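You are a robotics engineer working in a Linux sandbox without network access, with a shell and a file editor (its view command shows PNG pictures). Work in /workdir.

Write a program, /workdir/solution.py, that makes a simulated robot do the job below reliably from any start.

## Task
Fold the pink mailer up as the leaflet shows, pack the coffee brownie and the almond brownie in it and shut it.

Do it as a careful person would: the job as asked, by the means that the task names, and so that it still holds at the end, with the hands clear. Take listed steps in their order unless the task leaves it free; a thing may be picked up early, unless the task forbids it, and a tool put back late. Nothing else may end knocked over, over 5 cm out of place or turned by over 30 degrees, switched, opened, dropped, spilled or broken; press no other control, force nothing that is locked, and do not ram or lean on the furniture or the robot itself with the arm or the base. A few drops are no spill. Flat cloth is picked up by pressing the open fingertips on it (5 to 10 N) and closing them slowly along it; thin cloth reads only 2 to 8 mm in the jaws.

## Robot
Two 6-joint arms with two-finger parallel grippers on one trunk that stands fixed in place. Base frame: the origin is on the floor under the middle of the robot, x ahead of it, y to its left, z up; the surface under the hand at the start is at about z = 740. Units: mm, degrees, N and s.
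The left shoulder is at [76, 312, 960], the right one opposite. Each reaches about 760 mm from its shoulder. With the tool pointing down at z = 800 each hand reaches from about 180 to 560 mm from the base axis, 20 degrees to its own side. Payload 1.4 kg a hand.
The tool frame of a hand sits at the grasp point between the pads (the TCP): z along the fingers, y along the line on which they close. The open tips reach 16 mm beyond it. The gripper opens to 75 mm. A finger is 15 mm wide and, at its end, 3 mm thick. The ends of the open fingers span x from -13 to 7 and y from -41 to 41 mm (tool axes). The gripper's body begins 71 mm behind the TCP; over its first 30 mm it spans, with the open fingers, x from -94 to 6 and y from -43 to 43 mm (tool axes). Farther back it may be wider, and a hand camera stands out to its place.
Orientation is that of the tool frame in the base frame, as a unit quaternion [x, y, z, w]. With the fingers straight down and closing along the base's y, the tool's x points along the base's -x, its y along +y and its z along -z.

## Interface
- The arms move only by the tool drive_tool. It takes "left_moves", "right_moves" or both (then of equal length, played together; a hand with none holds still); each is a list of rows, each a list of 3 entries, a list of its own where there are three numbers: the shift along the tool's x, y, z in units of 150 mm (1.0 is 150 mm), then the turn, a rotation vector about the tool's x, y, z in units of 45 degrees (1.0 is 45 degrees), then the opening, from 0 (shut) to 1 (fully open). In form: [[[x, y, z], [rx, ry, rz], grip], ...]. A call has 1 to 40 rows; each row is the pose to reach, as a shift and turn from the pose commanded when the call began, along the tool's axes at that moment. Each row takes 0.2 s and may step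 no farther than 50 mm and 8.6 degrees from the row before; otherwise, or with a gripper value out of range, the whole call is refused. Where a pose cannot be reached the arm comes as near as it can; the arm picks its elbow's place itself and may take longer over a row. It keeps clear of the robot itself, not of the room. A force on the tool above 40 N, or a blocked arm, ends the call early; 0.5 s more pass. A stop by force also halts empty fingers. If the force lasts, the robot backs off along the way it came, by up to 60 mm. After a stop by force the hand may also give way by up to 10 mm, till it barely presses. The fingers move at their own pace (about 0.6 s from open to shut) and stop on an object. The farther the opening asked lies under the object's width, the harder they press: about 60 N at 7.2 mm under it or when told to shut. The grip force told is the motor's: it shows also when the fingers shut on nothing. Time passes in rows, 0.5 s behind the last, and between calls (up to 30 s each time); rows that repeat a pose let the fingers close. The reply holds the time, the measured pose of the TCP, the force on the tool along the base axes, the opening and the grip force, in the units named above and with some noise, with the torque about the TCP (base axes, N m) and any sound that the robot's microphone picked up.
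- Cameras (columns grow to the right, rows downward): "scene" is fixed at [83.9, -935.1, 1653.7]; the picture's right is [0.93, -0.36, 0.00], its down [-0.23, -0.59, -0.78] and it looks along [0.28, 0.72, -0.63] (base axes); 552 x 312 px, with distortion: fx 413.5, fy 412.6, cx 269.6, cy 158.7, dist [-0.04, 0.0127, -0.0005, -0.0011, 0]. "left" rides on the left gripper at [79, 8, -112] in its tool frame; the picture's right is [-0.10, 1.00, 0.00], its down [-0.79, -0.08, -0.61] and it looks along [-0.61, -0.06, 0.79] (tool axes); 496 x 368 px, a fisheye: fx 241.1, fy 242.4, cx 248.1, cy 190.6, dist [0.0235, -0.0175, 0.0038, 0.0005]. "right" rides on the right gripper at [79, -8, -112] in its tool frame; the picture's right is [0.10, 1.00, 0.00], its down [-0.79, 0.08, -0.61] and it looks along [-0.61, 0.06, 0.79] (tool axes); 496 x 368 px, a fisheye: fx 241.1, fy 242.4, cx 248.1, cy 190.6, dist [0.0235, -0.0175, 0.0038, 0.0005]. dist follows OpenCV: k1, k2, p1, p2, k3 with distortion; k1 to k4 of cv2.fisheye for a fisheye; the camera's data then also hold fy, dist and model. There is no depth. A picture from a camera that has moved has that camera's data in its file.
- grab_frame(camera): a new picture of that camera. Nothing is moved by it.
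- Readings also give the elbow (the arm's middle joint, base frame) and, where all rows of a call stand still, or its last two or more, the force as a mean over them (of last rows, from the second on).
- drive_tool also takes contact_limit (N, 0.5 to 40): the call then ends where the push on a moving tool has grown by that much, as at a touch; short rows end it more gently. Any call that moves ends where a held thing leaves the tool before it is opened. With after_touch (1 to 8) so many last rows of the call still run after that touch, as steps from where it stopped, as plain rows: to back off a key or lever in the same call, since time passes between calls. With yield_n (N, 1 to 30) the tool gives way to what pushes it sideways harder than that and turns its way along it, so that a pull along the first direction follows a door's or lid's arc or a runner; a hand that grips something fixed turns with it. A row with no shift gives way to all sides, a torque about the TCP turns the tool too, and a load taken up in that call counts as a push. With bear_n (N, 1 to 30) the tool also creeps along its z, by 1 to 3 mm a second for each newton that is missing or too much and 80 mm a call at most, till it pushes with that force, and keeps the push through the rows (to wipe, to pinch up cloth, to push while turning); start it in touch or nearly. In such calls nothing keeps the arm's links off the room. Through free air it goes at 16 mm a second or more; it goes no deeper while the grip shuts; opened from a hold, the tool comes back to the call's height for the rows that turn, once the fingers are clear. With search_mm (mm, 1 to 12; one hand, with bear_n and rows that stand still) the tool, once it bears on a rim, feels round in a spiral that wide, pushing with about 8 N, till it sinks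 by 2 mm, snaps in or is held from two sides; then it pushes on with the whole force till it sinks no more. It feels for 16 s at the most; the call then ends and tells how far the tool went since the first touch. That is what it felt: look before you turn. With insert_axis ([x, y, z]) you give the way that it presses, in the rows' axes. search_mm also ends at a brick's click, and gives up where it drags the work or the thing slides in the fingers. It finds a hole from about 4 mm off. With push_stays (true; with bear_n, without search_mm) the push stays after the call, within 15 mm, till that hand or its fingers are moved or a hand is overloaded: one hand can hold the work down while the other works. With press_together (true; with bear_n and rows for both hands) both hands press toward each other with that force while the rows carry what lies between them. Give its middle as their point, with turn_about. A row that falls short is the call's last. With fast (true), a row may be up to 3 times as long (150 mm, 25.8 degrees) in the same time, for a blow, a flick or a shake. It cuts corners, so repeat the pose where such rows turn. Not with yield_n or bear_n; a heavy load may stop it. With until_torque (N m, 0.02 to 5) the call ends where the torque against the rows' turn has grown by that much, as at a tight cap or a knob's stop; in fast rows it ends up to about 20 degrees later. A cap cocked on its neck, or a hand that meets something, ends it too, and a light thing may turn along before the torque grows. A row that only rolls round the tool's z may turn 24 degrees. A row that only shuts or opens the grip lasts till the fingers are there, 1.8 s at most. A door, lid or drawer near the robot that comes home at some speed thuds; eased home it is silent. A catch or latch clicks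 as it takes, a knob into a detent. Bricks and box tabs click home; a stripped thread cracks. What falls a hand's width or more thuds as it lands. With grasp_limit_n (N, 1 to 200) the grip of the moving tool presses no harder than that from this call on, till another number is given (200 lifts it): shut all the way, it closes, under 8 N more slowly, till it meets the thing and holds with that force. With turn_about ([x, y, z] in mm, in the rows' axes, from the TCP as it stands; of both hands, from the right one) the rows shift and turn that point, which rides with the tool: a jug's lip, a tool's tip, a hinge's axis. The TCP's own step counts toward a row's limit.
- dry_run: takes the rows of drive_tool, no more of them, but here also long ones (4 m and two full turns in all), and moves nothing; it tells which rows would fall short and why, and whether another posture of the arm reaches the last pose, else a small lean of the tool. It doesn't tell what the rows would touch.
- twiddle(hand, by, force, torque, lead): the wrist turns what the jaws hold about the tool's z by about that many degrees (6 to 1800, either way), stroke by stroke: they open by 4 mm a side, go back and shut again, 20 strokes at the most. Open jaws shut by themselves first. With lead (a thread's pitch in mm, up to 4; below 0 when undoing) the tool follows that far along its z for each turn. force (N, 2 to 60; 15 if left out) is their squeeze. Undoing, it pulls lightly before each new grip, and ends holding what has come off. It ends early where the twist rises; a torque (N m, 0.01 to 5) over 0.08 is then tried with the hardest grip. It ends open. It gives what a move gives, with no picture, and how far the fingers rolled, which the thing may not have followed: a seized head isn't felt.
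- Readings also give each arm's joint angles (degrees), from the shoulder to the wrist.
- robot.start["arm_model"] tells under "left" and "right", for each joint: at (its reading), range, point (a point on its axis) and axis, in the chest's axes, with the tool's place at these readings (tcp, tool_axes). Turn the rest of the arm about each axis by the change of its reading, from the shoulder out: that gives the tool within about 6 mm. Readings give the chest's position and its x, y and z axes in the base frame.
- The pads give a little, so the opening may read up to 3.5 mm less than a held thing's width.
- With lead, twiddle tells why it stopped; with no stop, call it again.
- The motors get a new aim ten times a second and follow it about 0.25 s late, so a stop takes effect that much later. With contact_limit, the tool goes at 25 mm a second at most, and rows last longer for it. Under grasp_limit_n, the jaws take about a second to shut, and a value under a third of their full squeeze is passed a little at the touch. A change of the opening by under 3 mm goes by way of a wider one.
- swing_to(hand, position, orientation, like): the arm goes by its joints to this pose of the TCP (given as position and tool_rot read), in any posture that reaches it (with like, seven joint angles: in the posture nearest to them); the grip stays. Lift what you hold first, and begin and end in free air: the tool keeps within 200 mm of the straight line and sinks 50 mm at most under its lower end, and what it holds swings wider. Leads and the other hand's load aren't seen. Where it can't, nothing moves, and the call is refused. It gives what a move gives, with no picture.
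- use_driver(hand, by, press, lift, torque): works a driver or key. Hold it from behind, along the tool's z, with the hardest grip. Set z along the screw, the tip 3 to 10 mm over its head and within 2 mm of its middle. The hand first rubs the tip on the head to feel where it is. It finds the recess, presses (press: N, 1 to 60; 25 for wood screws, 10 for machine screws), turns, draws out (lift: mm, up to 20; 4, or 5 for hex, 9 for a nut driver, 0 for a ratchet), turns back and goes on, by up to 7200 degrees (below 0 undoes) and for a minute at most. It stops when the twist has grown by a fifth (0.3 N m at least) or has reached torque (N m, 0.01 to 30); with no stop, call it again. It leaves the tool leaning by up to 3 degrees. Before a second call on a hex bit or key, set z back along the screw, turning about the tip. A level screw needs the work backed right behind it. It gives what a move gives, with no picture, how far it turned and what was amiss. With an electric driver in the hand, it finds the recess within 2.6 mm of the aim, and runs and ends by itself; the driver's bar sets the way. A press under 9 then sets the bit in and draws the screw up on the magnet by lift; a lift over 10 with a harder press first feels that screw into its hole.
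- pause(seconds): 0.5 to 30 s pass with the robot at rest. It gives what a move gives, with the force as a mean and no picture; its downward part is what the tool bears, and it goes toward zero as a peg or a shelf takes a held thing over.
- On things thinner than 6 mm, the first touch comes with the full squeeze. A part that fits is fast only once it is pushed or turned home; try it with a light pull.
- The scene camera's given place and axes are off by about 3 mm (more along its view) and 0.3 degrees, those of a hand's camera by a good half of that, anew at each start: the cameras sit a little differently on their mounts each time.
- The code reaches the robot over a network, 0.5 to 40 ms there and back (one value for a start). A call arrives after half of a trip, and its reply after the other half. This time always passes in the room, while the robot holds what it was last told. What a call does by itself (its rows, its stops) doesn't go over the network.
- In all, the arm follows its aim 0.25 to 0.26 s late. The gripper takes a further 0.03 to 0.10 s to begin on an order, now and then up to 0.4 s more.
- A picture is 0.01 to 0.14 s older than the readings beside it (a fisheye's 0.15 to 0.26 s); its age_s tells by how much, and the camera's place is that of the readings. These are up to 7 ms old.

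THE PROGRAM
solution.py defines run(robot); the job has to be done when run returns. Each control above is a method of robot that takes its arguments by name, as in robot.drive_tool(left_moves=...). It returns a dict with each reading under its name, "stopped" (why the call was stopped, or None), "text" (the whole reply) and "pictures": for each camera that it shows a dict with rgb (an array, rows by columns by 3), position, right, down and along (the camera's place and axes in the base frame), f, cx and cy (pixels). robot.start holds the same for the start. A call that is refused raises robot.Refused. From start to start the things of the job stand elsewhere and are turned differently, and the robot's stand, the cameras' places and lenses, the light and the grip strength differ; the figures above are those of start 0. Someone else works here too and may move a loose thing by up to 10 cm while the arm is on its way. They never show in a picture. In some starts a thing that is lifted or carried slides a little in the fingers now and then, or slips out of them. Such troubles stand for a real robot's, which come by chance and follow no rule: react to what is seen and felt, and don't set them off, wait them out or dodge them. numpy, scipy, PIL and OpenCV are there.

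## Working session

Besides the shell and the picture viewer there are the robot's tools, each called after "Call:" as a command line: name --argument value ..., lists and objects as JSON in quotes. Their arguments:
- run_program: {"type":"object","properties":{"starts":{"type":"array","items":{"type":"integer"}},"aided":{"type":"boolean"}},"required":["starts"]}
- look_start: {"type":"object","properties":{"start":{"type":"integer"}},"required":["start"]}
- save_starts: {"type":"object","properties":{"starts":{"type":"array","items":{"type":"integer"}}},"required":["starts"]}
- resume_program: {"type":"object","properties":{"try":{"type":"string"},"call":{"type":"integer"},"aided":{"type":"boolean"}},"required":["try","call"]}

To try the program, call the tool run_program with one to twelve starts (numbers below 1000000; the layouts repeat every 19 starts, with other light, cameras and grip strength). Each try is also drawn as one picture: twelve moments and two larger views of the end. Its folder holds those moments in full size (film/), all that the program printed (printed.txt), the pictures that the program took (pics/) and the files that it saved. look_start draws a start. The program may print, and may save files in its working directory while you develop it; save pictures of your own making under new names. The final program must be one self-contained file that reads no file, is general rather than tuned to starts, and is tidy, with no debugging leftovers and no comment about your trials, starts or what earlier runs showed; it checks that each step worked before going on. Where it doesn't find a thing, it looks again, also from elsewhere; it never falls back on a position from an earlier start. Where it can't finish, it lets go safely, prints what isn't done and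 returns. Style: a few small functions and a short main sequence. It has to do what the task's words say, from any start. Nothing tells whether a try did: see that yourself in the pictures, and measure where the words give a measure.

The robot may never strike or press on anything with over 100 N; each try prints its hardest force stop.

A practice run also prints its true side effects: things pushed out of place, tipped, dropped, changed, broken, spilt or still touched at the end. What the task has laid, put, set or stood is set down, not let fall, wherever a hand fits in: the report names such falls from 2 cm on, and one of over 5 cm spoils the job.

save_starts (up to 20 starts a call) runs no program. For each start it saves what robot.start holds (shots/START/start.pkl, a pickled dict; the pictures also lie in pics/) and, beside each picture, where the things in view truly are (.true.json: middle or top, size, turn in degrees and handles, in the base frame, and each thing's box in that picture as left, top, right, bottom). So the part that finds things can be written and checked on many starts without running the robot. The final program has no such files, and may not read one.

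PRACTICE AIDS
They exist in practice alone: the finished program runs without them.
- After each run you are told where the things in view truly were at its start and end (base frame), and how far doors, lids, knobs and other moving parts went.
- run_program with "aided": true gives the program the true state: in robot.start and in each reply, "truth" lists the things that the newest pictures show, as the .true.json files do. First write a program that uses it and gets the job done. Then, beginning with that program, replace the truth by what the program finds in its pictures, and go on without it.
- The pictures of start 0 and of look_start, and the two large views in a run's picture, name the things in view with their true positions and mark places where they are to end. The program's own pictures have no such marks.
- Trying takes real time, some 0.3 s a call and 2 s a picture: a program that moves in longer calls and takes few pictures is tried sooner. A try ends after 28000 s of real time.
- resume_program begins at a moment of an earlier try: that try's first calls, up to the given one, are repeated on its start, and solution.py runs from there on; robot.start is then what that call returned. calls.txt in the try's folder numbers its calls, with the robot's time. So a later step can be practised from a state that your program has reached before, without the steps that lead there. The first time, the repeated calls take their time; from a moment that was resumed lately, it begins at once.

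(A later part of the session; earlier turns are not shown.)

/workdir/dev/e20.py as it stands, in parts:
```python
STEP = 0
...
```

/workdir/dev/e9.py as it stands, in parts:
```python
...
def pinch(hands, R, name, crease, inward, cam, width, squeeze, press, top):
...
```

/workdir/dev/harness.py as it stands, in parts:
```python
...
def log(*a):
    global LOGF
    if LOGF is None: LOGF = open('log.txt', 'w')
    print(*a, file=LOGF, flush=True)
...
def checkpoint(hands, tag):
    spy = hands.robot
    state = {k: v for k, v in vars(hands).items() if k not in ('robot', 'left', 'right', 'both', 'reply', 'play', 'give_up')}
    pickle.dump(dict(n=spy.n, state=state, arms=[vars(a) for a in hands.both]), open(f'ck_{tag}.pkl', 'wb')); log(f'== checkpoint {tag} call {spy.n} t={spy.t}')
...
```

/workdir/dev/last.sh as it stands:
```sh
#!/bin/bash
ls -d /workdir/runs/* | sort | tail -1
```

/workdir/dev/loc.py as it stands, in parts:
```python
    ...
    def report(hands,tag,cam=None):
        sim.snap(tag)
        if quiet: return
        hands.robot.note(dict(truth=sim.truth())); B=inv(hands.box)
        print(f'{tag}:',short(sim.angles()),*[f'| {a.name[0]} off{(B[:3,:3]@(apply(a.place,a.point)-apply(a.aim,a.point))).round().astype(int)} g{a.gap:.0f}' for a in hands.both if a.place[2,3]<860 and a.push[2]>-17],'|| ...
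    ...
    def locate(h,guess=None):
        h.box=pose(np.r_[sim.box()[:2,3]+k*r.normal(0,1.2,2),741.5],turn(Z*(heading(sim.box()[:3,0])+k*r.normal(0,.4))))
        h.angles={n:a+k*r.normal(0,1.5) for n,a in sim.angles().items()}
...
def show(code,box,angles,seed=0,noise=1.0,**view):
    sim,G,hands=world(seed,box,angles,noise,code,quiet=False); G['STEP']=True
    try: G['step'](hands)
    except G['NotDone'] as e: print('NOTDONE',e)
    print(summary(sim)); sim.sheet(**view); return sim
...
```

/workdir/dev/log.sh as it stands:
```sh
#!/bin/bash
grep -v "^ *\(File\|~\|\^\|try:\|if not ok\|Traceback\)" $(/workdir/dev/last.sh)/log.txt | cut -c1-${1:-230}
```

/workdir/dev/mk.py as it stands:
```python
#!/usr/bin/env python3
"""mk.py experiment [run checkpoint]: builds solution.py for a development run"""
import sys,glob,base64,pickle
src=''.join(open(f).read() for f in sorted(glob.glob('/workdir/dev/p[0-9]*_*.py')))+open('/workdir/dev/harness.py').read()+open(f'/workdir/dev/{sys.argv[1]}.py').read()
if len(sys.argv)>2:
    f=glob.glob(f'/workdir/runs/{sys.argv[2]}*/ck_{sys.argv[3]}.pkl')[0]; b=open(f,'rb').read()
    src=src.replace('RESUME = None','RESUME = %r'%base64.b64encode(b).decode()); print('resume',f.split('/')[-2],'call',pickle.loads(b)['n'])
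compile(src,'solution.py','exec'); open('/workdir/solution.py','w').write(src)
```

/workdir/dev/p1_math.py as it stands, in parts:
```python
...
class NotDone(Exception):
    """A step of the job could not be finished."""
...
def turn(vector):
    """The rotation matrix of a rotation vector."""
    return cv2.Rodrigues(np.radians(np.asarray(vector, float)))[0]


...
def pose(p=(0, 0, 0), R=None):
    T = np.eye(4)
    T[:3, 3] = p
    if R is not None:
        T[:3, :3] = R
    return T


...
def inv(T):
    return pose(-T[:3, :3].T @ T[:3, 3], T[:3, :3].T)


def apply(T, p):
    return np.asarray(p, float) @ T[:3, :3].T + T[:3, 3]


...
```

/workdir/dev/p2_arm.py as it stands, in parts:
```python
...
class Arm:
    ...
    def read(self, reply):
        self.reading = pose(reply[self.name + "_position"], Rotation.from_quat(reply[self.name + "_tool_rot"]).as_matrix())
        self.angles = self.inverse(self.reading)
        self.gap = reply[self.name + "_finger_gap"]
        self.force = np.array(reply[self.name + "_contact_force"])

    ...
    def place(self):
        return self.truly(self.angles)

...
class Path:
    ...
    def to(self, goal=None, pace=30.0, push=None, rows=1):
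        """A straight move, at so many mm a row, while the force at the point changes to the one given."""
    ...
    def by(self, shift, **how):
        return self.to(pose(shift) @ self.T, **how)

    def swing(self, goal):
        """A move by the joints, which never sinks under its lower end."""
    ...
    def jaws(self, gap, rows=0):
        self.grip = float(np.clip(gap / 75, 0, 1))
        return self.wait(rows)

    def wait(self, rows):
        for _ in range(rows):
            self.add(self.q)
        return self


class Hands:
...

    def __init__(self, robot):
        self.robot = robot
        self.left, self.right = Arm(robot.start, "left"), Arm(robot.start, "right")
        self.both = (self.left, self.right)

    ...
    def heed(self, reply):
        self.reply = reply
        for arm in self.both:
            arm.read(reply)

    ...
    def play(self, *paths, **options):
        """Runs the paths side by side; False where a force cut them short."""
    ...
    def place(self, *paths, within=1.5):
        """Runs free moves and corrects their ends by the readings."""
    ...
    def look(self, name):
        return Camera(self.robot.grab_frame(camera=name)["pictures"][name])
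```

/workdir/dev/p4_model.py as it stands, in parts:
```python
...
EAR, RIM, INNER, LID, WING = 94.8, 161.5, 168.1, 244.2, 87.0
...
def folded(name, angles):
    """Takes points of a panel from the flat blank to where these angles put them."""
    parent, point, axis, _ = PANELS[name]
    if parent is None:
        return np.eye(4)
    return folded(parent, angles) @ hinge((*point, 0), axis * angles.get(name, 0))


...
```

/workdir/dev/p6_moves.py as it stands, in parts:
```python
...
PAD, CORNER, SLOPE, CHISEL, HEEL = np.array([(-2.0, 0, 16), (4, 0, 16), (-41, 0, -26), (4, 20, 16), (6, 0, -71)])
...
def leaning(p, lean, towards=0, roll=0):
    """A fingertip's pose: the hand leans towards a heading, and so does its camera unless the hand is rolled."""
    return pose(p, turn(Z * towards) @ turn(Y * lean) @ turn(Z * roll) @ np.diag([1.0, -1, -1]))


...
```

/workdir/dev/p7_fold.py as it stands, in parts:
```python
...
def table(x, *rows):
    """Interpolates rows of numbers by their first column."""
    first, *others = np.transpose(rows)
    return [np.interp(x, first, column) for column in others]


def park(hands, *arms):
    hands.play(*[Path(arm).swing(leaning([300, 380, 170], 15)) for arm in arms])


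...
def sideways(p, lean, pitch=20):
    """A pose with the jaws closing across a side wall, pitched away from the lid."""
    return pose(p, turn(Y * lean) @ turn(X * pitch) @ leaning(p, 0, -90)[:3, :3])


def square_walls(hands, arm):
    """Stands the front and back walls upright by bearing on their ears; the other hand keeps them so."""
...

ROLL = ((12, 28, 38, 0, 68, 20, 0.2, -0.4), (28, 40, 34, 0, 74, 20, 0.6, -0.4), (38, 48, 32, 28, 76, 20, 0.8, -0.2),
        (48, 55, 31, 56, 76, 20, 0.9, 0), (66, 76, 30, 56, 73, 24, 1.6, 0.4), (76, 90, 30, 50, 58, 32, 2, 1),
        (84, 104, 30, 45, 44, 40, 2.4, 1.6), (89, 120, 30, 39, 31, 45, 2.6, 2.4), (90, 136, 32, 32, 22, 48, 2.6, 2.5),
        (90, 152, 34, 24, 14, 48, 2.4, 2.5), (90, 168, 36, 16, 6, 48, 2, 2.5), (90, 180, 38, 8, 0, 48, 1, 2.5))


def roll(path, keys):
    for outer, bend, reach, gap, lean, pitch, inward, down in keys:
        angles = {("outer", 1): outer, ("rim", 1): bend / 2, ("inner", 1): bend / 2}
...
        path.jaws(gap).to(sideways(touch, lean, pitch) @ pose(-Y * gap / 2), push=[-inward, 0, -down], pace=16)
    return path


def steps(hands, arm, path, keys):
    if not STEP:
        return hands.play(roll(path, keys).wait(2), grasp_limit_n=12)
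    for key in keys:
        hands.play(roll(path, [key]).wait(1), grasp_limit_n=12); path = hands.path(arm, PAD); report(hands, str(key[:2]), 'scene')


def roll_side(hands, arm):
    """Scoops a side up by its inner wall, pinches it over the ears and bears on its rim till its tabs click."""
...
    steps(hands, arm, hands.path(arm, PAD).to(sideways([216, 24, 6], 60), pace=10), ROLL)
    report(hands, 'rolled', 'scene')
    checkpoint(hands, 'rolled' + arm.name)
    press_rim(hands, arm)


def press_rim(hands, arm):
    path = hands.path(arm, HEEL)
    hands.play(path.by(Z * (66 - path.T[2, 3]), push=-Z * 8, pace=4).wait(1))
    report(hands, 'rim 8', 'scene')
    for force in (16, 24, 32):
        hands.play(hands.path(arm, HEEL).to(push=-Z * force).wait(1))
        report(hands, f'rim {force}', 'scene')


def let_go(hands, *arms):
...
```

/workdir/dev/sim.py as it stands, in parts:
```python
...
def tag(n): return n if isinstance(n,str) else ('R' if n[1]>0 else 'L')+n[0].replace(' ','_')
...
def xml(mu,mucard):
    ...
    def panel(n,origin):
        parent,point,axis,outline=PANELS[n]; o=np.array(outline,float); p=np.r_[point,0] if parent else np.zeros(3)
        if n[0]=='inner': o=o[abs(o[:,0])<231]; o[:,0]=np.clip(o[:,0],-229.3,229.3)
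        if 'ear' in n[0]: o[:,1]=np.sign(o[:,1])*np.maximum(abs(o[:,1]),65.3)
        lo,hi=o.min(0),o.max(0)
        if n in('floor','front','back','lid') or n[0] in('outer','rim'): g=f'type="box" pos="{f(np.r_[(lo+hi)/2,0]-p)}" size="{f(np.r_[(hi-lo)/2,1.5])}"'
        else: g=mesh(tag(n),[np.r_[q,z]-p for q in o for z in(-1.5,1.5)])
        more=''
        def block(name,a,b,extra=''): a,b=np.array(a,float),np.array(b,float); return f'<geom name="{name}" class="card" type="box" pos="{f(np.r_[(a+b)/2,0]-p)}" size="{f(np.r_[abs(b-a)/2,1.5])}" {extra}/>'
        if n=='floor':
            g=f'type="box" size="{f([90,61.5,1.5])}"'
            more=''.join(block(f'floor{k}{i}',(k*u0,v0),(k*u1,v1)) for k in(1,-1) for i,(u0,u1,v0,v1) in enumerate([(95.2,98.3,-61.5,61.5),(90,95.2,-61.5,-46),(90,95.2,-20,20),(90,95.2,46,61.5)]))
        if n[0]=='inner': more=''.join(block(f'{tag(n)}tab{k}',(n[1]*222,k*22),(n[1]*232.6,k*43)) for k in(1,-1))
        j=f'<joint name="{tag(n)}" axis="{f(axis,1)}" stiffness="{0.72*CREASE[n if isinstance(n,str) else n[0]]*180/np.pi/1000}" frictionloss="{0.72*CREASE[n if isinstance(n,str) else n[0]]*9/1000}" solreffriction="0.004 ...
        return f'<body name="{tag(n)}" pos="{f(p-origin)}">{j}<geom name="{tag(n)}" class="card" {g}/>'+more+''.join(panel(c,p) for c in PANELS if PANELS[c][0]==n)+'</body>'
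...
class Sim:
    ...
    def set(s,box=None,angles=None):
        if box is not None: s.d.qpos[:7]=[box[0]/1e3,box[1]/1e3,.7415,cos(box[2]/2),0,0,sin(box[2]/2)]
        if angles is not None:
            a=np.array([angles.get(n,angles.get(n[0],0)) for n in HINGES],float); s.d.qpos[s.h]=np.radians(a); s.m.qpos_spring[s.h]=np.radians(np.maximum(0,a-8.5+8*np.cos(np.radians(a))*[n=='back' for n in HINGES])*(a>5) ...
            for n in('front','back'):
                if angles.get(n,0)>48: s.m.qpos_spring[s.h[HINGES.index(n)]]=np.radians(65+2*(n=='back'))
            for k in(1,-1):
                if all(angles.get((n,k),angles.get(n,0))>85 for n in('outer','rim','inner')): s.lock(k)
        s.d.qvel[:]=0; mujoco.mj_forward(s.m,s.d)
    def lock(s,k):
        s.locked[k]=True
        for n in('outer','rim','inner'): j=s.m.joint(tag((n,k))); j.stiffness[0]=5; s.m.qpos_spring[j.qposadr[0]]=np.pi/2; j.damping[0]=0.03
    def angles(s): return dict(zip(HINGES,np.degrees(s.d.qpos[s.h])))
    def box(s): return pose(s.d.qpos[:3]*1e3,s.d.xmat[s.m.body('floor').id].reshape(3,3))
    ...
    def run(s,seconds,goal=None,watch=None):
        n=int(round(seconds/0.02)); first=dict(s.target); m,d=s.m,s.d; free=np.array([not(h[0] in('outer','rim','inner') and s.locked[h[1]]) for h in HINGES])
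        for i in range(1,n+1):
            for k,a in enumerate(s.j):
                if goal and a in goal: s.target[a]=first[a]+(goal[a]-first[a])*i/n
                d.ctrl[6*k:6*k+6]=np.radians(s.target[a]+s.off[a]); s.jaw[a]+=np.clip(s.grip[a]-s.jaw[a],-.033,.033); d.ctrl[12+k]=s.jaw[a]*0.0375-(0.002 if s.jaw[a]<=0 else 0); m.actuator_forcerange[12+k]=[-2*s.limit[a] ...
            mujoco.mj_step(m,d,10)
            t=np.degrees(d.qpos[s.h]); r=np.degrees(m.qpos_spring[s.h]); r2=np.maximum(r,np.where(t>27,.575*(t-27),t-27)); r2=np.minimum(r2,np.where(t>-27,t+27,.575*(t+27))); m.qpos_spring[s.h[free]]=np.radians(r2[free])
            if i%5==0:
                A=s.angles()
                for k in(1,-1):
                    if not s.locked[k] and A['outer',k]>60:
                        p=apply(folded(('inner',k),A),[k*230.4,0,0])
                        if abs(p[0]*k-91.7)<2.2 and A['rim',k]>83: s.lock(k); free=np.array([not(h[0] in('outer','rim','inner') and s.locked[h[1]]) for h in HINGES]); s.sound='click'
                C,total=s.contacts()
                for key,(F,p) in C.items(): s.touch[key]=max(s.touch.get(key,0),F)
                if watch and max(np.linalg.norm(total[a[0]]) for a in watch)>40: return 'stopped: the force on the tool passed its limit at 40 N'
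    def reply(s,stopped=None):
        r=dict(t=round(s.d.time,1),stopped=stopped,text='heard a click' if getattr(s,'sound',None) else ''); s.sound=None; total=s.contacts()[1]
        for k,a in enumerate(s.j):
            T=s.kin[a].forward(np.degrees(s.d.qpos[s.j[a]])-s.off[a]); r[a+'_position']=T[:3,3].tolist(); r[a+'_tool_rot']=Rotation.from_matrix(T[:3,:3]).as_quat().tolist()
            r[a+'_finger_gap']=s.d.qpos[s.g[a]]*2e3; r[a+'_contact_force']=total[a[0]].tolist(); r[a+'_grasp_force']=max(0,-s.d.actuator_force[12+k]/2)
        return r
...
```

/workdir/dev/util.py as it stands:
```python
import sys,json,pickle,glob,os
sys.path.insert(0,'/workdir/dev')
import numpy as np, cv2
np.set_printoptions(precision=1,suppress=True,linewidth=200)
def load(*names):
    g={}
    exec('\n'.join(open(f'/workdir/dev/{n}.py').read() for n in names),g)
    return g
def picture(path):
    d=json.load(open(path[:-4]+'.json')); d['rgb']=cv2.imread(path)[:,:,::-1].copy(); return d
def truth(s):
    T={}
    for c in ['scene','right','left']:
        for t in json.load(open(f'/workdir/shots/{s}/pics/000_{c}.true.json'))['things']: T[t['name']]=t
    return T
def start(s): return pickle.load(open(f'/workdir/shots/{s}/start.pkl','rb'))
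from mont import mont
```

```bash
cd /workdir
cd dev; python3 - <<'E'
s=open('p7_fold.py').read()
i=s.index('ROLL = ')
s=s[:i]+'''ROLL = ((12, 28, 38, 0, 68, 20, 0.2, -0.4), (28, 40, 34, 0, 74, 20, 0.6, -0.4), (38, 48, 32, 28, 76, 20, 0.8, -0.2),
        (48, 55, 31, 56, 76, 20, 0.9, 0), (66, 76, 30, 56, 73, 24, 1.6, 0.4), (76, 90, 30, 50, 58, 32, 2, 1),
        (84, 104, 30, 45, 44, 40, 2.4, 1.6), (89, 120, 30, 39, 31, 45, 2.6, 2.4), (90, 136, 32, 32, 22, 48, 2.6, 2.5),
        (90, 152, 36, 24, 14, 48, 2.4, 2.5), (90, 168, 40, 17, 6, 48, 2, 2.5))


def roll_side(hands, arm):
    """Scoops a side up by its inner wall and pinches it over the ears."""
    hands.place(hands.path(arm, PAD).jaws(0).swing(sideways([270, 24, 80], 60)).to(sideways([255, 24, 30], 60)), within=3)
    hands.place(hands.path(arm, PAD).to(sideways([245, 24, 6], 60), pace=6))
    path = hands.path(arm, PAD).to(sideways([216, 24, 6], 60), pace=10)
    for outer, bend, reach, gap, lean, pitch, inward, down in ROLL:
        angles = {("outer", 1): outer, ("rim", 1): bend / 2, ("inner", 1): bend / 2}
        touch = apply(folded(("inner", 1), angles), [INNER + reach, 24, -2])
        path.jaws(gap).to(sideways(touch, lean, pitch) @ pose(-Y * gap / 2), push=[-inward, 0, -down], pace=16)
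    hands.play(path.wait(1), grasp_limit_n=35)
    report(hands, 'rolled', 'scene')


def on_rim(hands, arm, gap, force):
    """The jaws hold a side together while the gripper's body bears on its rim."""
    return hands.path(arm, HEEL).jaws(gap).to(sideways([95.5, -42, 66], 0, 48), push=-Z * force, pace=8).wait(3)


def lock_side(hands, arm, holder=None):
    """Presses a rolled side home; True where its tabs were heard to click."""
    hands.heard = ""
    hands.play(on_rim(hands, arm, 16, 10))
    for force in (27, 31):
        hands.play(on_rim(hands, arm, 7, 14).jaws(10.2, 3))
        report(hands, 'pinched', 'scene')
        if holder and holder.push.any():
            hands.play(hands.path(holder, SLOPE).to(push=[0, 0, 0]).by(Z * 14, pace=6).by([50, 0, 50]))
        hands.play(on_rim(hands, arm, 10.2, force))
        report(hands, 'pressed', 'scene')
        if "click" in hands.heard:
            hands.play(on_rim(hands, arm, 7, 14))
            return True
    return False


def let_go(hands, *arms):
    hands.play(*[hands.path(arm, HEEL).jaws(34, 3).to(push=[0, 0, 0]).by([0, -20, 90], pace=20) for arm in arms])
    report(hands, 'free', 'scene')
'''
open('p7_fold.py','w').write(s)
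s=open('p2_arm.py').read()
s=s.replace("""        self.reply = reply
        for arm""","""        self.reply = reply
        self.heard += " ".join(re.findall("heard: (.*)", reply["text"]))
        for arm""").replace("""    def __init__(self, robot):
        self.robot = robot
""","""    heard = ""

    def __init__(self, robot):
        self.robot = robot
""")
open('p2_arm.py','w').write(s)
s=open('sim.py').read()
s=s.replace("'heard a click'","'heard: click, click'").replace("A['rim',k]>83","A['rim',k]>78").replace("n[1]*232.6","n[1]*232.2")
s=s.replace("np.pi/2; j.damping[0]=0.03","np.radians(dict(outer=90,rim=80,inner=100)[n]); j.damping[0]=0.03")
s=s.replace("if all(angles.get((n,k),angles.get(n,0))>85 for","if all(angles.get((n,k),angles.get(n,0))>75 for")
open('sim.py','w').write(s)
E
cat > e19.py <<'E'
def need(ok):
    if not ok: raise NotDone('step failed')
def experiment(hands):
    L, R = hands.both
    roll_side(hands, R); need(lock_side(hands, R, L)); locate(hands); checkpoint(hands, 'sideR')
    roll_side(hands, L); checkpoint(hands, 'rolledL'); need(lock_side(hands, L))
    let_go(hands, L, R); park(hands, L, R); locate(hands)
    checkpoint(hands, 'box')
E
cat > /tmp/a6.py <<'E'
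import sys; sys.path.insert(0,'/workdir/dev')
from loc import *
code='''
def step(hands):
    global report,STEP
    r=report; report=lambda *a: None
    L,R=hands.both; square_walls(hands,R); hands.play(hands.path(L,SLOPE).jaws(57,3)); report=r
    roll_side(hands,R); print(lock_side(hands,R,L)); roll_side(hands,L); print(lock_side(hands,L)); let_go(hands,L,R)
'''
show(code,(436,-2,-90),{'back':56,'inner':16,'front':65,'front ear':89,'back ear':80},eye=(450,-450,300))
E
python3 /tmp/a6.py 2>&1 | cut -c1-330; cd ..; python3 dev/mk.py e19 027 square
```

```text
rolled: F=89 B=88 RFE=90 RBE=90 Router=90 Rrim=43 Rinner=124 LFE=93 LBE=81 Lwing=-3 Linner=14 | r off[2 4 6] g17 || Rfront_ear>Router:1.2@96,-45,61 Rfront_ear>Rinner:3.0@93,-59,62 l_finger+2>Lfront_ear:13.2@-92,-46,61 Rback_ear>Router:5.3@96,53,62 Rback_ear>Rinner:3.3@93,59,62 l_finger-2>Lback_ear:7.9@-98,36,61 r_finger-0>Router
pinched: F=89 B=89 RFE=90 RBE=90 Router=90 Rrim=69 Rinner=111 LFE=93 LBE=81 Lwing=-3 Linner=14 | r off[-1 -1  1] g10 || Rinnertab1>floor:2.4@90,32,1 Rinnertab-1>floor:2.4@90,-33,1 l_finger+2>Lfront_ear:12.4@-92,-47,61 Rback_ear>Router:0.3@97,4,47 l_finger-2>Lback_ear:6.8@-98,35,61 r_body>Rrim:15.2@92,-46,67 r_finger+0>Rinner:0.8
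pressed: F=85 B=85 RFE=90 RBE=90 Router=90 Rrim=69 Rinner=110 LFE=89 LBE=80 Lwing=-3 Linner=14 || Rinnertab1>floor:7.4@90,33,1 Rinnertab-1>floor:7.4@90,-32,1 Rfront_ear>Rrim:4.0@96,-33,62 Rback_ear>Router:0.5@97,7,51 Rback_ear>Rrim:1.7@96,33,62 r_body>Rrim:26.8@92,-46,67 r_finger+0>Rinner:1.2@90,20,10
pinched: F=85 B=85 RFE=90 RBE=90 Router=90 Rrim=72 Rinner=108 LFE=89 LBE=80 Lwing=-3 Linner=14 | r off[ 0 -1  1] g10 || Rfront_ear>Rrim:3.6@96,-33,62 Rfront_ear>Rinner:0.5@93,-59,62 Rback_ear>Router:0.4@97,7,51 Rback_ear>Rrim:4.0@97,33,62 r_body>Rrim:13.4@92,-46,67 r_finger+0>Rinner:0.8@90,20,10
  #22 t=47.7 ['heard: click, click']
pressed: F=86 B=86 RFE=90 RBE=90 Router=90 Rrim=81 Rinner=99 LFE=89 LBE=80 Lwing=-3 Linner=14 || Rfront_ear>Rrim:4.7@96,-33,62 Rfront_ear>Rinner:0.9@93,-20,7 Rback_ear>Rrim:4.2@96,33,62 Rback_ear>Rinner:1.0@93,20,7 r_finger-3>Router:1.7@100,-22,63 r_body>Rrim:32.6@92,-46,66
True
rolled: F=86 B=86 RFE=90 RBE=90 Router=90 Rrim=80 Rinner=100 LFE=90 LBE=90 Lwing=-3 Louter=90 Lrim=42 Linner=123 | l off[0 4 8] g17 | r off[ 0 -1  0] g9 || Rfront_ear>Rrim:2.4@96,-33,62 Rfront_ear>Rinner:1.9@93,-57,4 Rfront_ear>Rinnertab-1:1.0@93,-43,5 Lfront_ear>Louter:2.8@-96,-33,62 Lfront_ear>Linner:3.8@-93,-46,62 Rback_ear>R
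pinched: F=86 B=86 RFE=90 RBE=90 Router=90 Rrim=80 Rinner=100 LFE=90 LBE=90 Lwing=-3 Louter=90 Lrim=69 Linner=110 | l off[ 2 -1  1] g10 | r off[ 0 -1  0] g9 || Linnertab1>floor:3.0@-90,33,1 Linnertab-1>floor:3.0@-90,-32,1 Rfront_ear>Rrim:2.5@96,-33,62 Rfront_ear>Rinner:1.8@93,-57,4 Rfront_ear>Rinnertab-1:0.4@93,-43,5 Lfront_ear>
pressed: F=86 B=86 RFE=90 RBE=90 Router=90 Rrim=80 Rinner=100 LFE=90 LBE=90 Lwing=-3 Louter=90 Lrim=69 Linner=110 | r off[ 0 -1  0] g9 || Linnertab1>floor:7.6@-90,32,1 Linnertab-1>floor:7.6@-90,-33,1 Rfront_ear>Rrim:2.7@96,-33,62 Rfront_ear>Rinner:2.1@93,-57,4 Rfront_ear>Rinnertab-1:0.6@93,-43,5 Rback_ear>Router:0.9@96,24,58 Rba
pinched: F=86 B=86 RFE=90 RBE=90 Router=90 Rrim=80 Rinner=100 LFE=90 LBE=90 Lwing=-3 Louter=90 Lrim=69 Linner=110 | l off[ 2 -1  1] g10 | r off[ 0 -1  0] g9 || Linnertab1>floor:10.1@-90,33,1 Linnertab-1>floor:10.1@-90,-32,1 Rfront_ear>Router:1.8@96,-47,62 Rfront_ear>Rinner:1.7@93,-57,4 Rfront_ear>Rinnertab-1:0.5@93,-43,5 Lfront_
pressed: F=86 B=86 RFE=90 RBE=90 Router=90 Rrim=81 Rinner=100 LFE=90 LBE=90 Lwing=-3 Louter=90 Lrim=69 Linner=110 | r off[ 0 -1  0] g9 || Linnertab1>floor:12.7@-90,32,1 Linnertab-1>floor:12.7@-90,-33,1 Rfront_ear>Router:2.7@96,-44,62 Rfront_ear>Rinner:2.2@93,-37,5 Rfront_ear>Rinnertab-1:0.3@93,-43,5 Rback_ear>Router:3.2@96,44,62
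False
free: F=86 B=86 RFE=90 RBE=90 Router=90 Rrim=80 Rinner=100 LFE=90 LBE=90 Lwing=-3 Louter=90 Lrim=69 Linner=110 | l off[1 1 2] g34 | r off[0 1 1] g34 || Linnertab1>floor:0.6@-90,32,1 Linnertab-1>floor:0.6@-90,-33,1 Rfront_ear>Router:1.0@97,-7,50 Rfront_ear>Rrim:5.2@96,-33,62 Lfront_ear>Linner:0.9@-93,-59,62 Rback_ear>Router:0.4@9
F=86 B=86 RFE=90 RBE=90 Router=90 Rrim=80 Rinner=100 LFE=90 LBE=90 Lwing=-3 Louter=90 Lrim=69 Linner=110 | moved 2,5,-1 LOCK  t76 limit0 | l_finger>Lback_ear:12 r_finger>Rfront_ear:14 l_finger>Lfront_ear:20 r_finger>Rinner:12 r_finger>Router:17 r_body>Rrim:33 l_finger>Linner:14 l_finger>Louter:13 l_body>Lrim:36
resume 027_start17 call 210
```

Call:
resume_program --try "027_start17" --call 210 --aided true

```text
start 17: the program ran to its end; ended at 506 s after 39 calls; force stops 0; side effects: post box right side is still touched; post box right inner is still touched; post box left inner is still touched; post box right roll is still touched; post box left roll is still touched; picture: runs/035_start17/film.png
truly, at the start (base frame, mm): pink mailer middle [384.0, -31.0, 741.0], turned -90.0 degrees; coffee brownie middle [540.0, 257.0, 750.0], turned 69.0 degrees; pink mailer inside top [388.0, -31.0, 743.0], turned -90.0 degrees; almond brownie middle [364.0, -406.0, 750.0], turned -140.0 degrees; pink mailer right front ear middle [293.0, -154.0, 741.0], turned to -0.0 degrees (shut 90.0, open 0.0); pink mailer right outer wall middle [385.0, -161.0, 741.0], turned to 0.0 degrees (shut 90.0, open 0.0); pink mailer right wall top middle [385.0, -196.0, 741.0], turned to 0.0 degrees (shut 90.0, open 0.0); pink mailer right inner wall middle [385.0, -231.0, 741.0], turned to 0.0 degrees (shut 90.0, open 0.0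); pink mailer front wall middle [291.0, -32.0, 741.0], turned to 0.0 degrees (shut 90.0, open 0.0); pink mailer right back ear middle [476.0, -153.0, 741.0], turned to 0.0 degrees (shut 90.0, open 0.0); pink mailer back wall middle [477.0, -31.0, 741.0], turned to -0.0 degrees (shut 90.0, open 0.0); pink mailer left front ear middle [291.0, 90.0, 741.0], turned to -0.0 degrees (shut 90.0, open 0.0); pink mailer left outer wall middle [383.0, 99.0, 741.0], turned to 0.0 degrees (shut 90.0, open 0.0); pink mailer right lid wing middle [570.0, -141.0, 741.0], turned to 0.0 degrees (shut 90.0, open 0.0); pink mailer left inner wall middle [382.0, 168.0, 741.0], turned to 0.0 degrees (shut 90.0, open 0.0); pink mailer lid middle [568.0, -30.0, 741.0], turned to -0.0 degrees (shut 90.0, open 0.0)
truly, at the end (base frame, mm): pink mailer middle [445.0, -3.0, 741.0], turned -90.0 degrees; coffee brownie middle [540.0, 257.0, 750.0], turned 69.0 degrees; pink mailer inside top [449.0, -3.0, 743.0], turned -90.0 degrees; almond brownie middle [364.0, -406.0, 750.0], turned -140.0 degrees; pink mailer left outer wall middle [445.0, 95.0, 773.0], turned to 90.5 degrees (shut 90.0, open 0.0); pink mailer right outer wall middle [445.0, -102.0, 773.0], turned to 89.8 degrees (shut 90.0, open 0.0); pink mailer right inner wall middle [445.0, -95.0, 774.0], turned to 93.2 degrees (shut 90.0, open 0.0); pink mailer right back ear middle [482.0, -98.0, 774.0], turned to 89.5 degrees (shut 90.0, open 0.0); pink mailer left back ear middle [482.0, 91.0, 774.0], turned to 90.8 degrees (shut 90.0, open 0.0); pink mailer right wall top middle [445.0, -98.0, 805.0], turned to 87.3 degrees (shut 90.0, open 0.0); pink mailer left front ear middle [408.0, 91.0, 774.0], turned to 90.8 degrees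 (shut 90.0, open 0.0); pink mailer right front ear middle [408.0, -98.0, 774.0], turned to 89.5 degrees (shut 90.0, open 0.0); pink mailer back wall middle [509.0, -3.0, 773.0], turned to 84.3 degrees (shut 90.0, open 0.0); pink mailer front wall middle [380.0, -3.0, 773.0], turned to 84.3 degrees (shut 90.0, open 0.0); pink mailer right lid wing middle [530.0, -114.0, 863.0], turned to 1.0 degrees (shut 90.0, open 0.0); pink mailer left lid wing middle [530.0, 107.0, 862.0], turned to 0.0 degrees (shut 90.0, open 0.0)
truly, parts that move: pink mailer right front ear turns from 90 (shut) to 0 (open) degrees: -0 at the start, -0 to 90 on the way, 89.5 at the end; pink mailer right outer wall turns from 90 (shut) to 0 (open) degrees: 0 at the start, 0 to 90.4 on the way, 89.8 at the end; pink mailer right wall top turns from 90 (shut) to 0 (open) degrees: 0 at the start, 0 to 87.3 on the way, 87.3 at the end; pink mailer right inner wall turns from 90 (shut) to 0 (open) degrees: 0 at the start, 0 to 125.5 on the way, 93.2 at the end; pink mailer front wall turns from 90 (shut) to 0 (open) degrees: 0 at the start, 0 to 92.2 on the way, 84.3 at the end; pink mailer right back ear turns from 90 (shut) to 0 (open) degrees: 0 at the start, 0 to 90 on the way, 89.5 at the end; pink mailer back wall turns from 90 (shut) to 0 (open) degrees: -0 at the start, -0 to 92.2 on the way, 84.3 at the end; pink mailer left front ear turns from 90 (shut) to 0 (open) degrees: -0 at the start, -0 to 100.5 on the way, 90.8 at the end
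Traceback (most recent call last):
  File "solution.py", line 945, in run
    try: experiment(hands)
         ~~~~~~~~~~^^^^^^^
  File "solution.py", line 967, in experiment
    roll_side(hands, L); checkpoint(hands, 'rolledL'); need(lock_side(hands, L))
                                                       ~~~~^^^^^^^^^^^^^^^^^^^^^
  File "solution.py", line 963, in need
    if not ok: raise NotDone('step failed')
               ^^^^^^^^^^^^^^^^^^^^^^^^^^^^
<run_path>.NotDone: step failed
```

```bash
cd /workdir; dev/log.sh 220
```

```text
  #216 STOPPED stopped in row 31 (right hand): the held thing left the tool; the commanded pose is now the measured one
#218 rolled: B=89 F=92 Lbe=84 Lfe=92 Lid=-11 Rbe=90 Rfe=90 Riw=125 Row=90 Rwt=34 box=440,1,-87,0 | r tip(85,34,38) off(-5,10,14) F(-3,2,-7) g20/3N
#221 pinched: Riw=118 Rwt=61 | r tip(93,-40,71) off(-3,1,5) F(0,2,-17) g10/1N
#224 pressed: B=83 F=83 Lbe=80 Riw=104 Rwt=76 box=440,1,-87,1 | l tip(-149,-5,120) off(-1,-1,-1) F(0,0,0) g48/0N | r tip(96,-46,63) off(0,-4,-3) F(0,1,-26) g10/1N
  #225 t=468.3 ['heard: click, click']
#226 pinched: Riw=100 Rwt=81 box=440,2,-87,0 | l tip(-149,-4,120) off(-1,-1,-1) F(0,0,0) g48/0N | r tip(93,-41,69) off(-3,1,3) F(0,1,-16) g9/22N
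#228 pressed: Riw=95 Rwt=85 | l tip(-149,-4,120) off(-1,-1,-1) F(0,0,0) g48/0N | r tip(95,-46,61) off(0,-4,-5) F(1,0,-29) g10/0N
  located 440.0 2.0 -87.1 
== checkpoint sideR call 230 t=473.1
  #238 STOPPED stopped in row 31 (left hand): the held thing left the tool; the commanded pose is now the measured one
#240 rolled: Lbe=90 Lfe=90 Liw=125 Low=90 Lwt=44 Riw=93 Rwt=87 box=445,-3,-90,0 | l tip(-84,31,34) off(4,8,10) F(2,1,-5) g17/0N | r tip(99,-46,68) off(0,2,2) F(0,0,-15) g9/37N
== checkpoint rolledL call 240 t=493.2
#243 pinched: Lbe=92 Lfe=92 Liw=106 Lwt=69 | l tip(-91,-43,70) off(4,-1,4) F(0,2,-17) g13/25N | r tip(99,-46,68) off(0,2,2) F(0,0,-15) g9/37N
#245 pressed:  | l tip(-94,-48,64) off(1,-6,-2) F(0,2,-28) g12/22N | r tip(99,-46,68) off(0,2,2) F(0,0,-15) g9/37N
#247 pinched: Liw=110 | l tip(-92,-43,70) off(3,-1,4) F(0,2,-17) g11/8N | r tip(99,-46,68) off(0,2,2) F(0,0,-15) g9/38N
#249 pressed:  | l tip(-96,-48,64) off(-1,-6,-2) F(0,3,-32) g11/7N | r tip(99,-46,68) off(0,2,2) F(0,0,-14) g9/37N
    roll_side(hands, L); checkpoint(hands, 'rolledL'); need(lock_side(hands, L))
<run_path>.NotDone: step failed

wall 158 sim 505.9
```

```bash
cd /workdir/dev; cat > e20.py <<'E'
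def now(hands, arm):
    g = lambda *k: [hands.robot.fresh.get(n, {}).get('now') for n in k]; w = arm.name; s = arm.side
    a = g(w + ' outer wall', w + ' wall top', w + ' inner wall')
    log('   ', g('front wall', 'back wall', w + ' front ear', w + ' back ear'), a, 'tab', None if None in a else apply(folded(('inner', 1), dict(zip([(n, 1) for n in ('outer', 'rim', 'inner')], a))), [233.2, 0, 0])[::2], 'gap', arm.gap, hands.reply[w + '_grasp_force'], 'heel', apply(inv(hands.box) @ arm.place, HEEL) * [s, 1, 1], 'tip', apply(inv(hands.box) @ arm.place, PAD) * [s, 1, 1])
def experiment(hands):
    L, R = hands.both; arm = L; locate(hands)
    def go(gap, force, lean, limit=35, u=95.5):
        path = hands.path(arm, HEEL); hands.heard = ''
        hands.play(path.jaws(gap).to(sideways([u, -42, 66], lean, 48), push=-Z * force, pace=8).wait(3), grasp_limit_n=limit); hands.look('scene'); log(gap, force, lean, limit); now(hands, arm)
        return 'click' in hands.heard
    hands.play(hands.path(R, HEEL).jaws(10.2, 3))
    go(16, 6, 0)
    go(6, 6, 0) or go(6, 14, 0) or go(10.2, 20, 0) or go(10.2, 27, 0) or go(6, 20, 0) or go(10.2, 27, -3) or go(6, 20, -3) or go(10.2, 27, 3) or go(6, 27, 0, 60)
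    let_go(hands, L, R); park(hands, L, R); locate(hands)
    checkpoint(hands, 'box')
E
cd ..; python3 dev/mk.py e20 035 rolledL
```

```text
resume 035_start17 call 240
```

Call:
resume_program --try "035_start17" --call 240 --aided true

```text
start 17: the program ran to its end; ended at 519 s after 21 calls; force stops 1, the hardest at 43 N; side effects: none; picture: runs/036_start17/film.png
truly, at the start (base frame, mm): pink mailer middle [384.0, -31.0, 741.0], turned -90.0 degrees; coffee brownie middle [540.0, 257.0, 750.0], turned 69.0 degrees; pink mailer inside top [388.0, -31.0, 743.0], turned -90.0 degrees; almond brownie middle [364.0, -406.0, 750.0], turned -140.0 degrees; pink mailer right front ear middle [293.0, -154.0, 741.0], turned to -0.0 degrees (shut 90.0, open 0.0); pink mailer right outer wall middle [385.0, -161.0, 741.0], turned to 0.0 degrees (shut 90.0, open 0.0); pink mailer right wall top middle [385.0, -196.0, 741.0], turned to 0.0 degrees (shut 90.0, open 0.0); pink mailer right inner wall middle [385.0, -231.0, 741.0], turned to 0.0 degrees (shut 90.0, open 0.0); pink mailer front wall middle [291.0, -32.0, 741.0], turned to 0.0 degrees (shut 90.0, open 0.0); pink mailer right back ear middle [476.0, -153.0, 741.0], turned to 0.0 degrees (shut 90.0, open 0.0); pink mailer back wall middle [477.0, -31.0, 741.0], turned to -0.0 degrees (shut 90.0, open 0.0); pink mailer left front ear middle [291.0, 90.0, 741.0], turned to -0.0 degrees (shut 90.0, open 0.0); pink mailer left outer wall middle [383.0, 99.0, 741.0], turned to 0.0 degrees (shut 90.0, open 0.0); pink mailer right lid wing middle [570.0, -141.0, 741.0], turned to 0.0 degrees (shut 90.0, open 0.0); pink mailer left inner wall middle [382.0, 168.0, 741.0], turned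 to 0.0 degrees (shut 90.0, open 0.0); pink mailer lid middle [568.0, -30.0, 741.0], turned to -0.0 degrees (shut 90.0, open 0.0)
truly, at the end (base frame, mm): pink mailer middle [444.0, -4.0, 741.0], turned -91.0 degrees; coffee brownie middle [540.0, 257.0, 750.0], turned 69.0 degrees; pink mailer inside top [448.0, -4.0, 743.0], turned -91.0 degrees; almond brownie middle [364.0, -406.0, 750.0], turned -140.0 degrees; pink mailer right lid wing middle [527.0, -116.0, 863.0], turned to 1.0 degrees (shut 90.0, open 0.0); pink mailer right wall top middle [443.0, -100.0, 805.0], turned to 85.4 degrees (shut 90.0, open 0.0); pink mailer left wall top middle [446.0, 91.0, 805.0], turned to 89.6 degrees (shut 90.0, open 0.0); pink mailer left lid wing middle [531.0, 105.0, 863.0], turned to 0.0 degrees (shut 90.0, open 0.0); pink mailer right front ear middle [406.0, -99.0, 774.0], turned to 89.5 degrees (shut 90.0, open 0.0); pink mailer left front ear middle [409.0, 91.0, 774.0], turned to 89.5 degrees (shut 90.0, open 0.0); pink mailer right outer wall middle [443.0, -103.0, 773.0], turned to 89.5 degrees (shut 90.0, open 0.0); pink mailer left outer wall middle [446.0, 94.0, 773.0], turned to 89.5 degrees (shut 90.0, open 0.0); pink mailer right inner wall middle [443.0, -96.0, 774.0], turned to 94.0 degrees (shut 90.0, open 0.0); pink mailer left inner wall middle [446.0, 87.0, 774.0], turned to 89.8 degrees (shut 90.0, open 0.0); pink mailer right back ear middle [480.0, -100.0, 774.0], turned to 89.5 degrees (shut 90.0, open 0.0); pink mailer left back ear middle [483.0, 90.0, 774.0], turned to 89.5 degrees (shut 90.0, open 0.0)
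truly, parts that move: pink mailer right front ear turns from 90 (shut) to 0 (open) degrees: -0 at the start, -0 to 90.9 on the way, 89.5 at the end; pink mailer right outer wall turns from 90 (shut) to 0 (open) degrees: 0 at the start, 0 to 90.5 on the way, 89.5 at the end; pink mailer right wall top turns from 90 (shut) to 0 (open) degrees: 0 at the start, 0 to 87.3 on the way, 85.4 at the end; pink mailer right inner wall turns from 90 (shut) to 0 (open) degrees: 0 at the start, 0 to 125.5 on the way, 94 at the end; pink mailer front wall turns from 90 (shut) to 0 (open) degrees: 0 at the start, 0 to 92.2 on the way, 84.2 at the end; pink mailer right back ear turns from 90 (shut) to 0 (open) degrees: 0 at the start, 0 to 90.9 on the way, 89.5 at the end; pink mailer back wall turns from 90 (shut) to 0 (open) degrees: -0 at the start, -0 to 92.2 on the way, 84.5 at the end; pink mailer left front ear turns from 90 (shut) to 0 (open) degrees: -0 at the start, -0 to 100.5 on the way, 89.5 at the end
```

```bash
cd /workdir; dev/log.sh 220
```

```text
  located 444.9 -3.0 -90.0 B=84 Lbe=90 Lfe=90 Liw=125 Low=90 Lwt=44 Rbe=90 Rfe=90 Riw=93 Row=90 Rwt=87 box=445,-3,-90,0
16 6 0 35
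    [None, 84.3, 90.8, 90.2] [90.4, 61.5, 112.2] tab [85.3  1.6] gap 14.5 1.1 heel [ 93.7 -47.4  71.2] tip [92.5 22.2 18.4]
6 6 0 35
    [None, 84.4, 89.8, 89.8] [90.3, 68.5, 111.5] tab [92.2  0.5] gap 8.7 33.2 heel [ 95.4 -47.4  70.7] tip [94.6 22.1 17.8]
6 14 0 35
    [None, 84.4, 89.9, 89.9] [90.3, 68.7, 111.3] tab [92.1  0.5] gap 8.7 33.2 heel [ 95.  -48.4  70.2] tip [94.4 21.  17.1]
10.2 20 0 35
    [None, 84.4, 90.9, 90.9] [90.5, 68.8, 109.1] tab [89.8  0.5] gap 10.4 15.3 heel [ 95.7 -49.2  68. ] tip [95.4 20.  14.6]
  #251 STOPPED stopped in row 6 (left hand): the held thing left the tool; the commanded pose is now the measured one
10.2 27 0 35
    [None, 84.4, 91.3, 91.3] [90.5, 68.8, 107.3] tab [87.7  0.5] gap 12.1 17.9 heel [ 97.2 -51.5  64. ] tip [97.9 17.   9.8]
  #254 STOPPED stopped in row 2 (left hand): the force on the tool passed its limit at 43 N (the readings are from after the 
6 20 0 35
    [None, 84.4, 90.0, 90.0] [90.4, 70.2, 109.8] tab [92.1  0.3] gap 8.8 26.2 heel [ 94.1 -46.8  71. ] tip [94.3 23.2 18.7]
  #256 t=510.1 ['heard: click, click']
10.2 27 -3 35
    [None, 84.5, 90.0, 90.0] [90.4, 89.6, 90.8] tab [92.2 -1.9] gap 10.2 1.8 heel [ 96.3 -50.2  61.5] tip [99.7 18.4  7.5]
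#259 free: Liw=90 Lwt=90 Rwt=85 box=444,-4,-91,0 | l tip(-94,-65,149) off(2,-4,-7) F(-2,-1,3) g34/0N | r tip(96,-63,162) off(1,0,3) F(-1,1,-2) g34/0N
  located 444.3 -4.3 -91.1 
== checkpoint box call 261 t=519.2
wall 64 sim 519.2
```

```bash
cd /workdir
cd dev; cat > p8_lid.py <<'E'
# ---------------------------------------------------------------- the lid

BAR = np.array([-21.0, 0, 2])


def on_lid(panel, point, back, slant, bend=0):
    """Where a point of a wing or the tuck lies when the lid stands at this slant."""
    return apply(folded(panel, {"back": back, "lid": slant - back, panel: bend}), point)


def barring(p, pitch, yaw=0):
    """A pose in which the fingers' sloping backs face the middle of the box."""
    return pose(p, turn(Z * yaw) @ turn(X * pitch) @ leaning(p, 45)[:3, :3])


def fold_wings(hands):
    """Both hands squeeze the wings in by their edges, and draw the lid down till the wings are inside the walls."""
    back, first = hands.angles["back"], hands.angles["back"] + hands.angles["lid"]

    def at(bend, slant):
        depth, yaw = table(bend, (0, 54.7, -8), (60, 54.7, -4), (90, 54.7, 8))
        return barring(on_lid(("wing", 1), [WING + depth, 210, -1.5], back, slant, bend), *table(slant, (90, 62), (140, 76)), yaw)

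    hands.place(*[hands.path(arm, BAR).jaws(0).swing(pose([60, -30, 20]) @ at(0, first)).to(pose(X * 12) @ at(0, first), pace=15)
                  for arm in hands.both], within=2.5)
    report(hands, 'beside', 'scene')
    keys = [(0, first, 0.6, 0), (8, first + 4, 1.4, 0.3), (20, first + 7, 1.8, 0.3), (40, 84, 1.8, 0), (60, 86, 1.8, 0), (80, 88, 2.2, 0), (96, 90, 3, 0)]
    keys += [(98, slant, 3.2, 0) for slant in (100, 110, 120, 130, 140)]
    paths = [hands.path(arm, BAR) for arm in hands.both]
    for bend, slant, inward, forward in keys:
        for path in paths:
            path.to(at(bend, slant), push=[-inward, -forward, -0.8 * (slant > 95)], pace=7)
        if STEP:
            hands.play(*paths); report(hands, f'{bend} {slant:.0f}', 'scene'); paths = [hands.path(arm, BAR) for arm in hands.both]
    hands.play(*[path.wait(2) for path in paths])
    report(hands, 'drawn', 'scene')
    hands.play(*[hands.path(arm, BAR).to(push=[0, 0, 0]).by([25, 0, 5], pace=8).by([30, -10, 30]) for arm in hands.both])
    report(hands, 'wings free', 'scene')
E
cat > /tmp/b1.py <<'E'
import sys; sys.path.insert(0,'/workdir/dev')
from loc import *
BOX={'back':84.4,'front':84.4,'lid':0,'front ear':89.5,'back ear':89.5,'outer':89.8,'rim':82,'inner':98}
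code='''
def pack(sim):
    B=sim.box()
    for i,v in enumerate((25,-20)):
        a=sim.m.joint(f'b{i}').qposadr[0]; sim.d.qpos[a:a+3]=apply(B,[0,v,11.6])/1e3; sim.d.qpos[a+3:a+7]=sim.d.qpos[3:7]
    a=sim.m.joint('lid').qposadr[0]; sim.d.qpos[a]=np.radians(-11); sim.m.qpos_spring[a]=np.radians(-2); sim.run(0.5)
def step(hands):
    pack(sim); locate(hands); fold_wings(hands)
'''
import loc
short0=loc.short
loc.short=lambda A: ' '.join(f'{tag(n)}={A[n]:.0f}' for n in('back','lid','tuck',('wing',1),('wing',-1)))
said=Sim.said
Sim.said=lambda s,least=.15: ' '.join(w for w in said(s,least).split() if w[1]=='_' or any(k in w for k in('wing','lid','tuck')))
if __name__=='__main__': show(code,(440,-2,-90),BOX,eye=(450,-450,300),at=(0,0,100),span=520)
E
python3 /tmp/b1.py 2>&1 | cut -c1-250
```

```text
beside: back=85 lid=-8 tuck=-0 Rwing=0 Lwing=0 || 
0 74: back=85 lid=-7 tuck=-0 Rwing=0 Lwing=0 || 
8 78: back=85 lid=-1 tuck=-0 Rwing=1 Lwing=1 || r_finger+0>Rwing:0.7@142,76,143 l_finger-0>Lwing:1.3@-142,76,143
20 81: back=85 lid=8 tuck=-0 Rwing=1 Lwing=1 || r_finger+0>Rwing:1.7@142,63,143 l_finger-0>Lwing:1.7@-142,63,143
40 84: back=85 lid=11 tuck=-0 Rwing=12 Lwing=13 || r_finger+0>Rwing:3.2@141,48,141 l_finger-0>Lwing:3.2@-141,47,141
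60 86: back=85 lid=1 tuck=-0 Rwing=53 Lwing=54 || r_finger+0>Rwing:2.0@121,29,145 l_finger-0>Lwing:1.9@-121,28,145
80 88: back=85 lid=0 tuck=-1 Rwing=74 Lwing=75 || r_finger+0>Rwing:2.9@99,37,141 l_finger-0>Lwing:2.9@-98,37,140
96 90: back=85 lid=1 tuck=-1 Rwing=98 Lwing=99 || r_finger-0>Rwing:3.5@83,37,145 l_finger+0>Lwing:3.5@-83,36,144
98 100: back=85 lid=14 tuck=-1 Rwing=108 Lwing=108 || r_finger-0>Rwing:3.4@77,20,136 l_finger+0>Lwing:3.4@-77,19,135
98 110: back=85 lid=25 tuck=-1 Rwing=107 Lwing=109 || r_finger-0>Rwing:2.5@77,5,120 l_finger+0>Lwing:2.6@-76,5,119
98 120: back=85 lid=37 tuck=-1 Rwing=106 Lwing=108 | l off[ 1 -2 -3] g-1 | r off[-1 -2 -2] g-1 || r_finger-0>Rwing:2.4@78,-6,103 l_finger+0>Lwing:2.3@-76,-6,102
98 130: back=86 lid=59 tuck=-1 Rwing=101 Lwing=104 | l off[ 4  9 24] g-2 | r off[-4  9 26] g-2 || r_finger-0>Rwing:3.0@80,-16,72 l_finger+0>Lwing:2.9@-78,-17,72 r_finger+0>Rrim:4.3@93,-12,66 l_finger-0>Lrim:3.5@-92,-14,66
98 140: back=86 lid=57 tuck=-1 Rwing=105 Lwing=108 | l off[15 30 74] g-2 | r off[-13  32  76] g-2 || r_finger-0>Rwing:2.9@77,-16,71 l_finger+0>Lwing:2.1@-74,-17,71 r_finger+0>Rrim:11.6@93,-13,66 l_finger-0>Lrim:11.4@-91,-16,66
drawn: back=86 lid=57 tuck=-1 Rwing=105 Lwing=108 | l off[15 30 74] g-2 | r off[-13  32  76] g-2 || r_finger-0>Rwing:2.7@77,-16,71 l_finger+0>Lwing:2.5@-74,-17,71 r_finger+0>Rrim:11.4@93,-13,66 l_finger-0>Lrim:11.2@-91,-16,66
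  #20 STOPPED stopped: the force on the tool passed its limit at 40 N
wings free: back=86 lid=52 tuck=-1 Rwing=89 Lwing=88 | l off[0 0 0] g-1 | r off[0 0 0] g-1 || Rinner>Rwing:1.8@89,19,52 Linner>Lwing:1.7@-90,-13,61
back=86 lid=52 tuck=-1 Rwing=89 Lwing=88 | moved -1,4,-0 LOCKLOCK STOP t23 limit0 trunk22 | l_finger>Lwing:4 r_finger>Rwing:4 r_finger>Rrim:29 l_finger>Lrim:34
```

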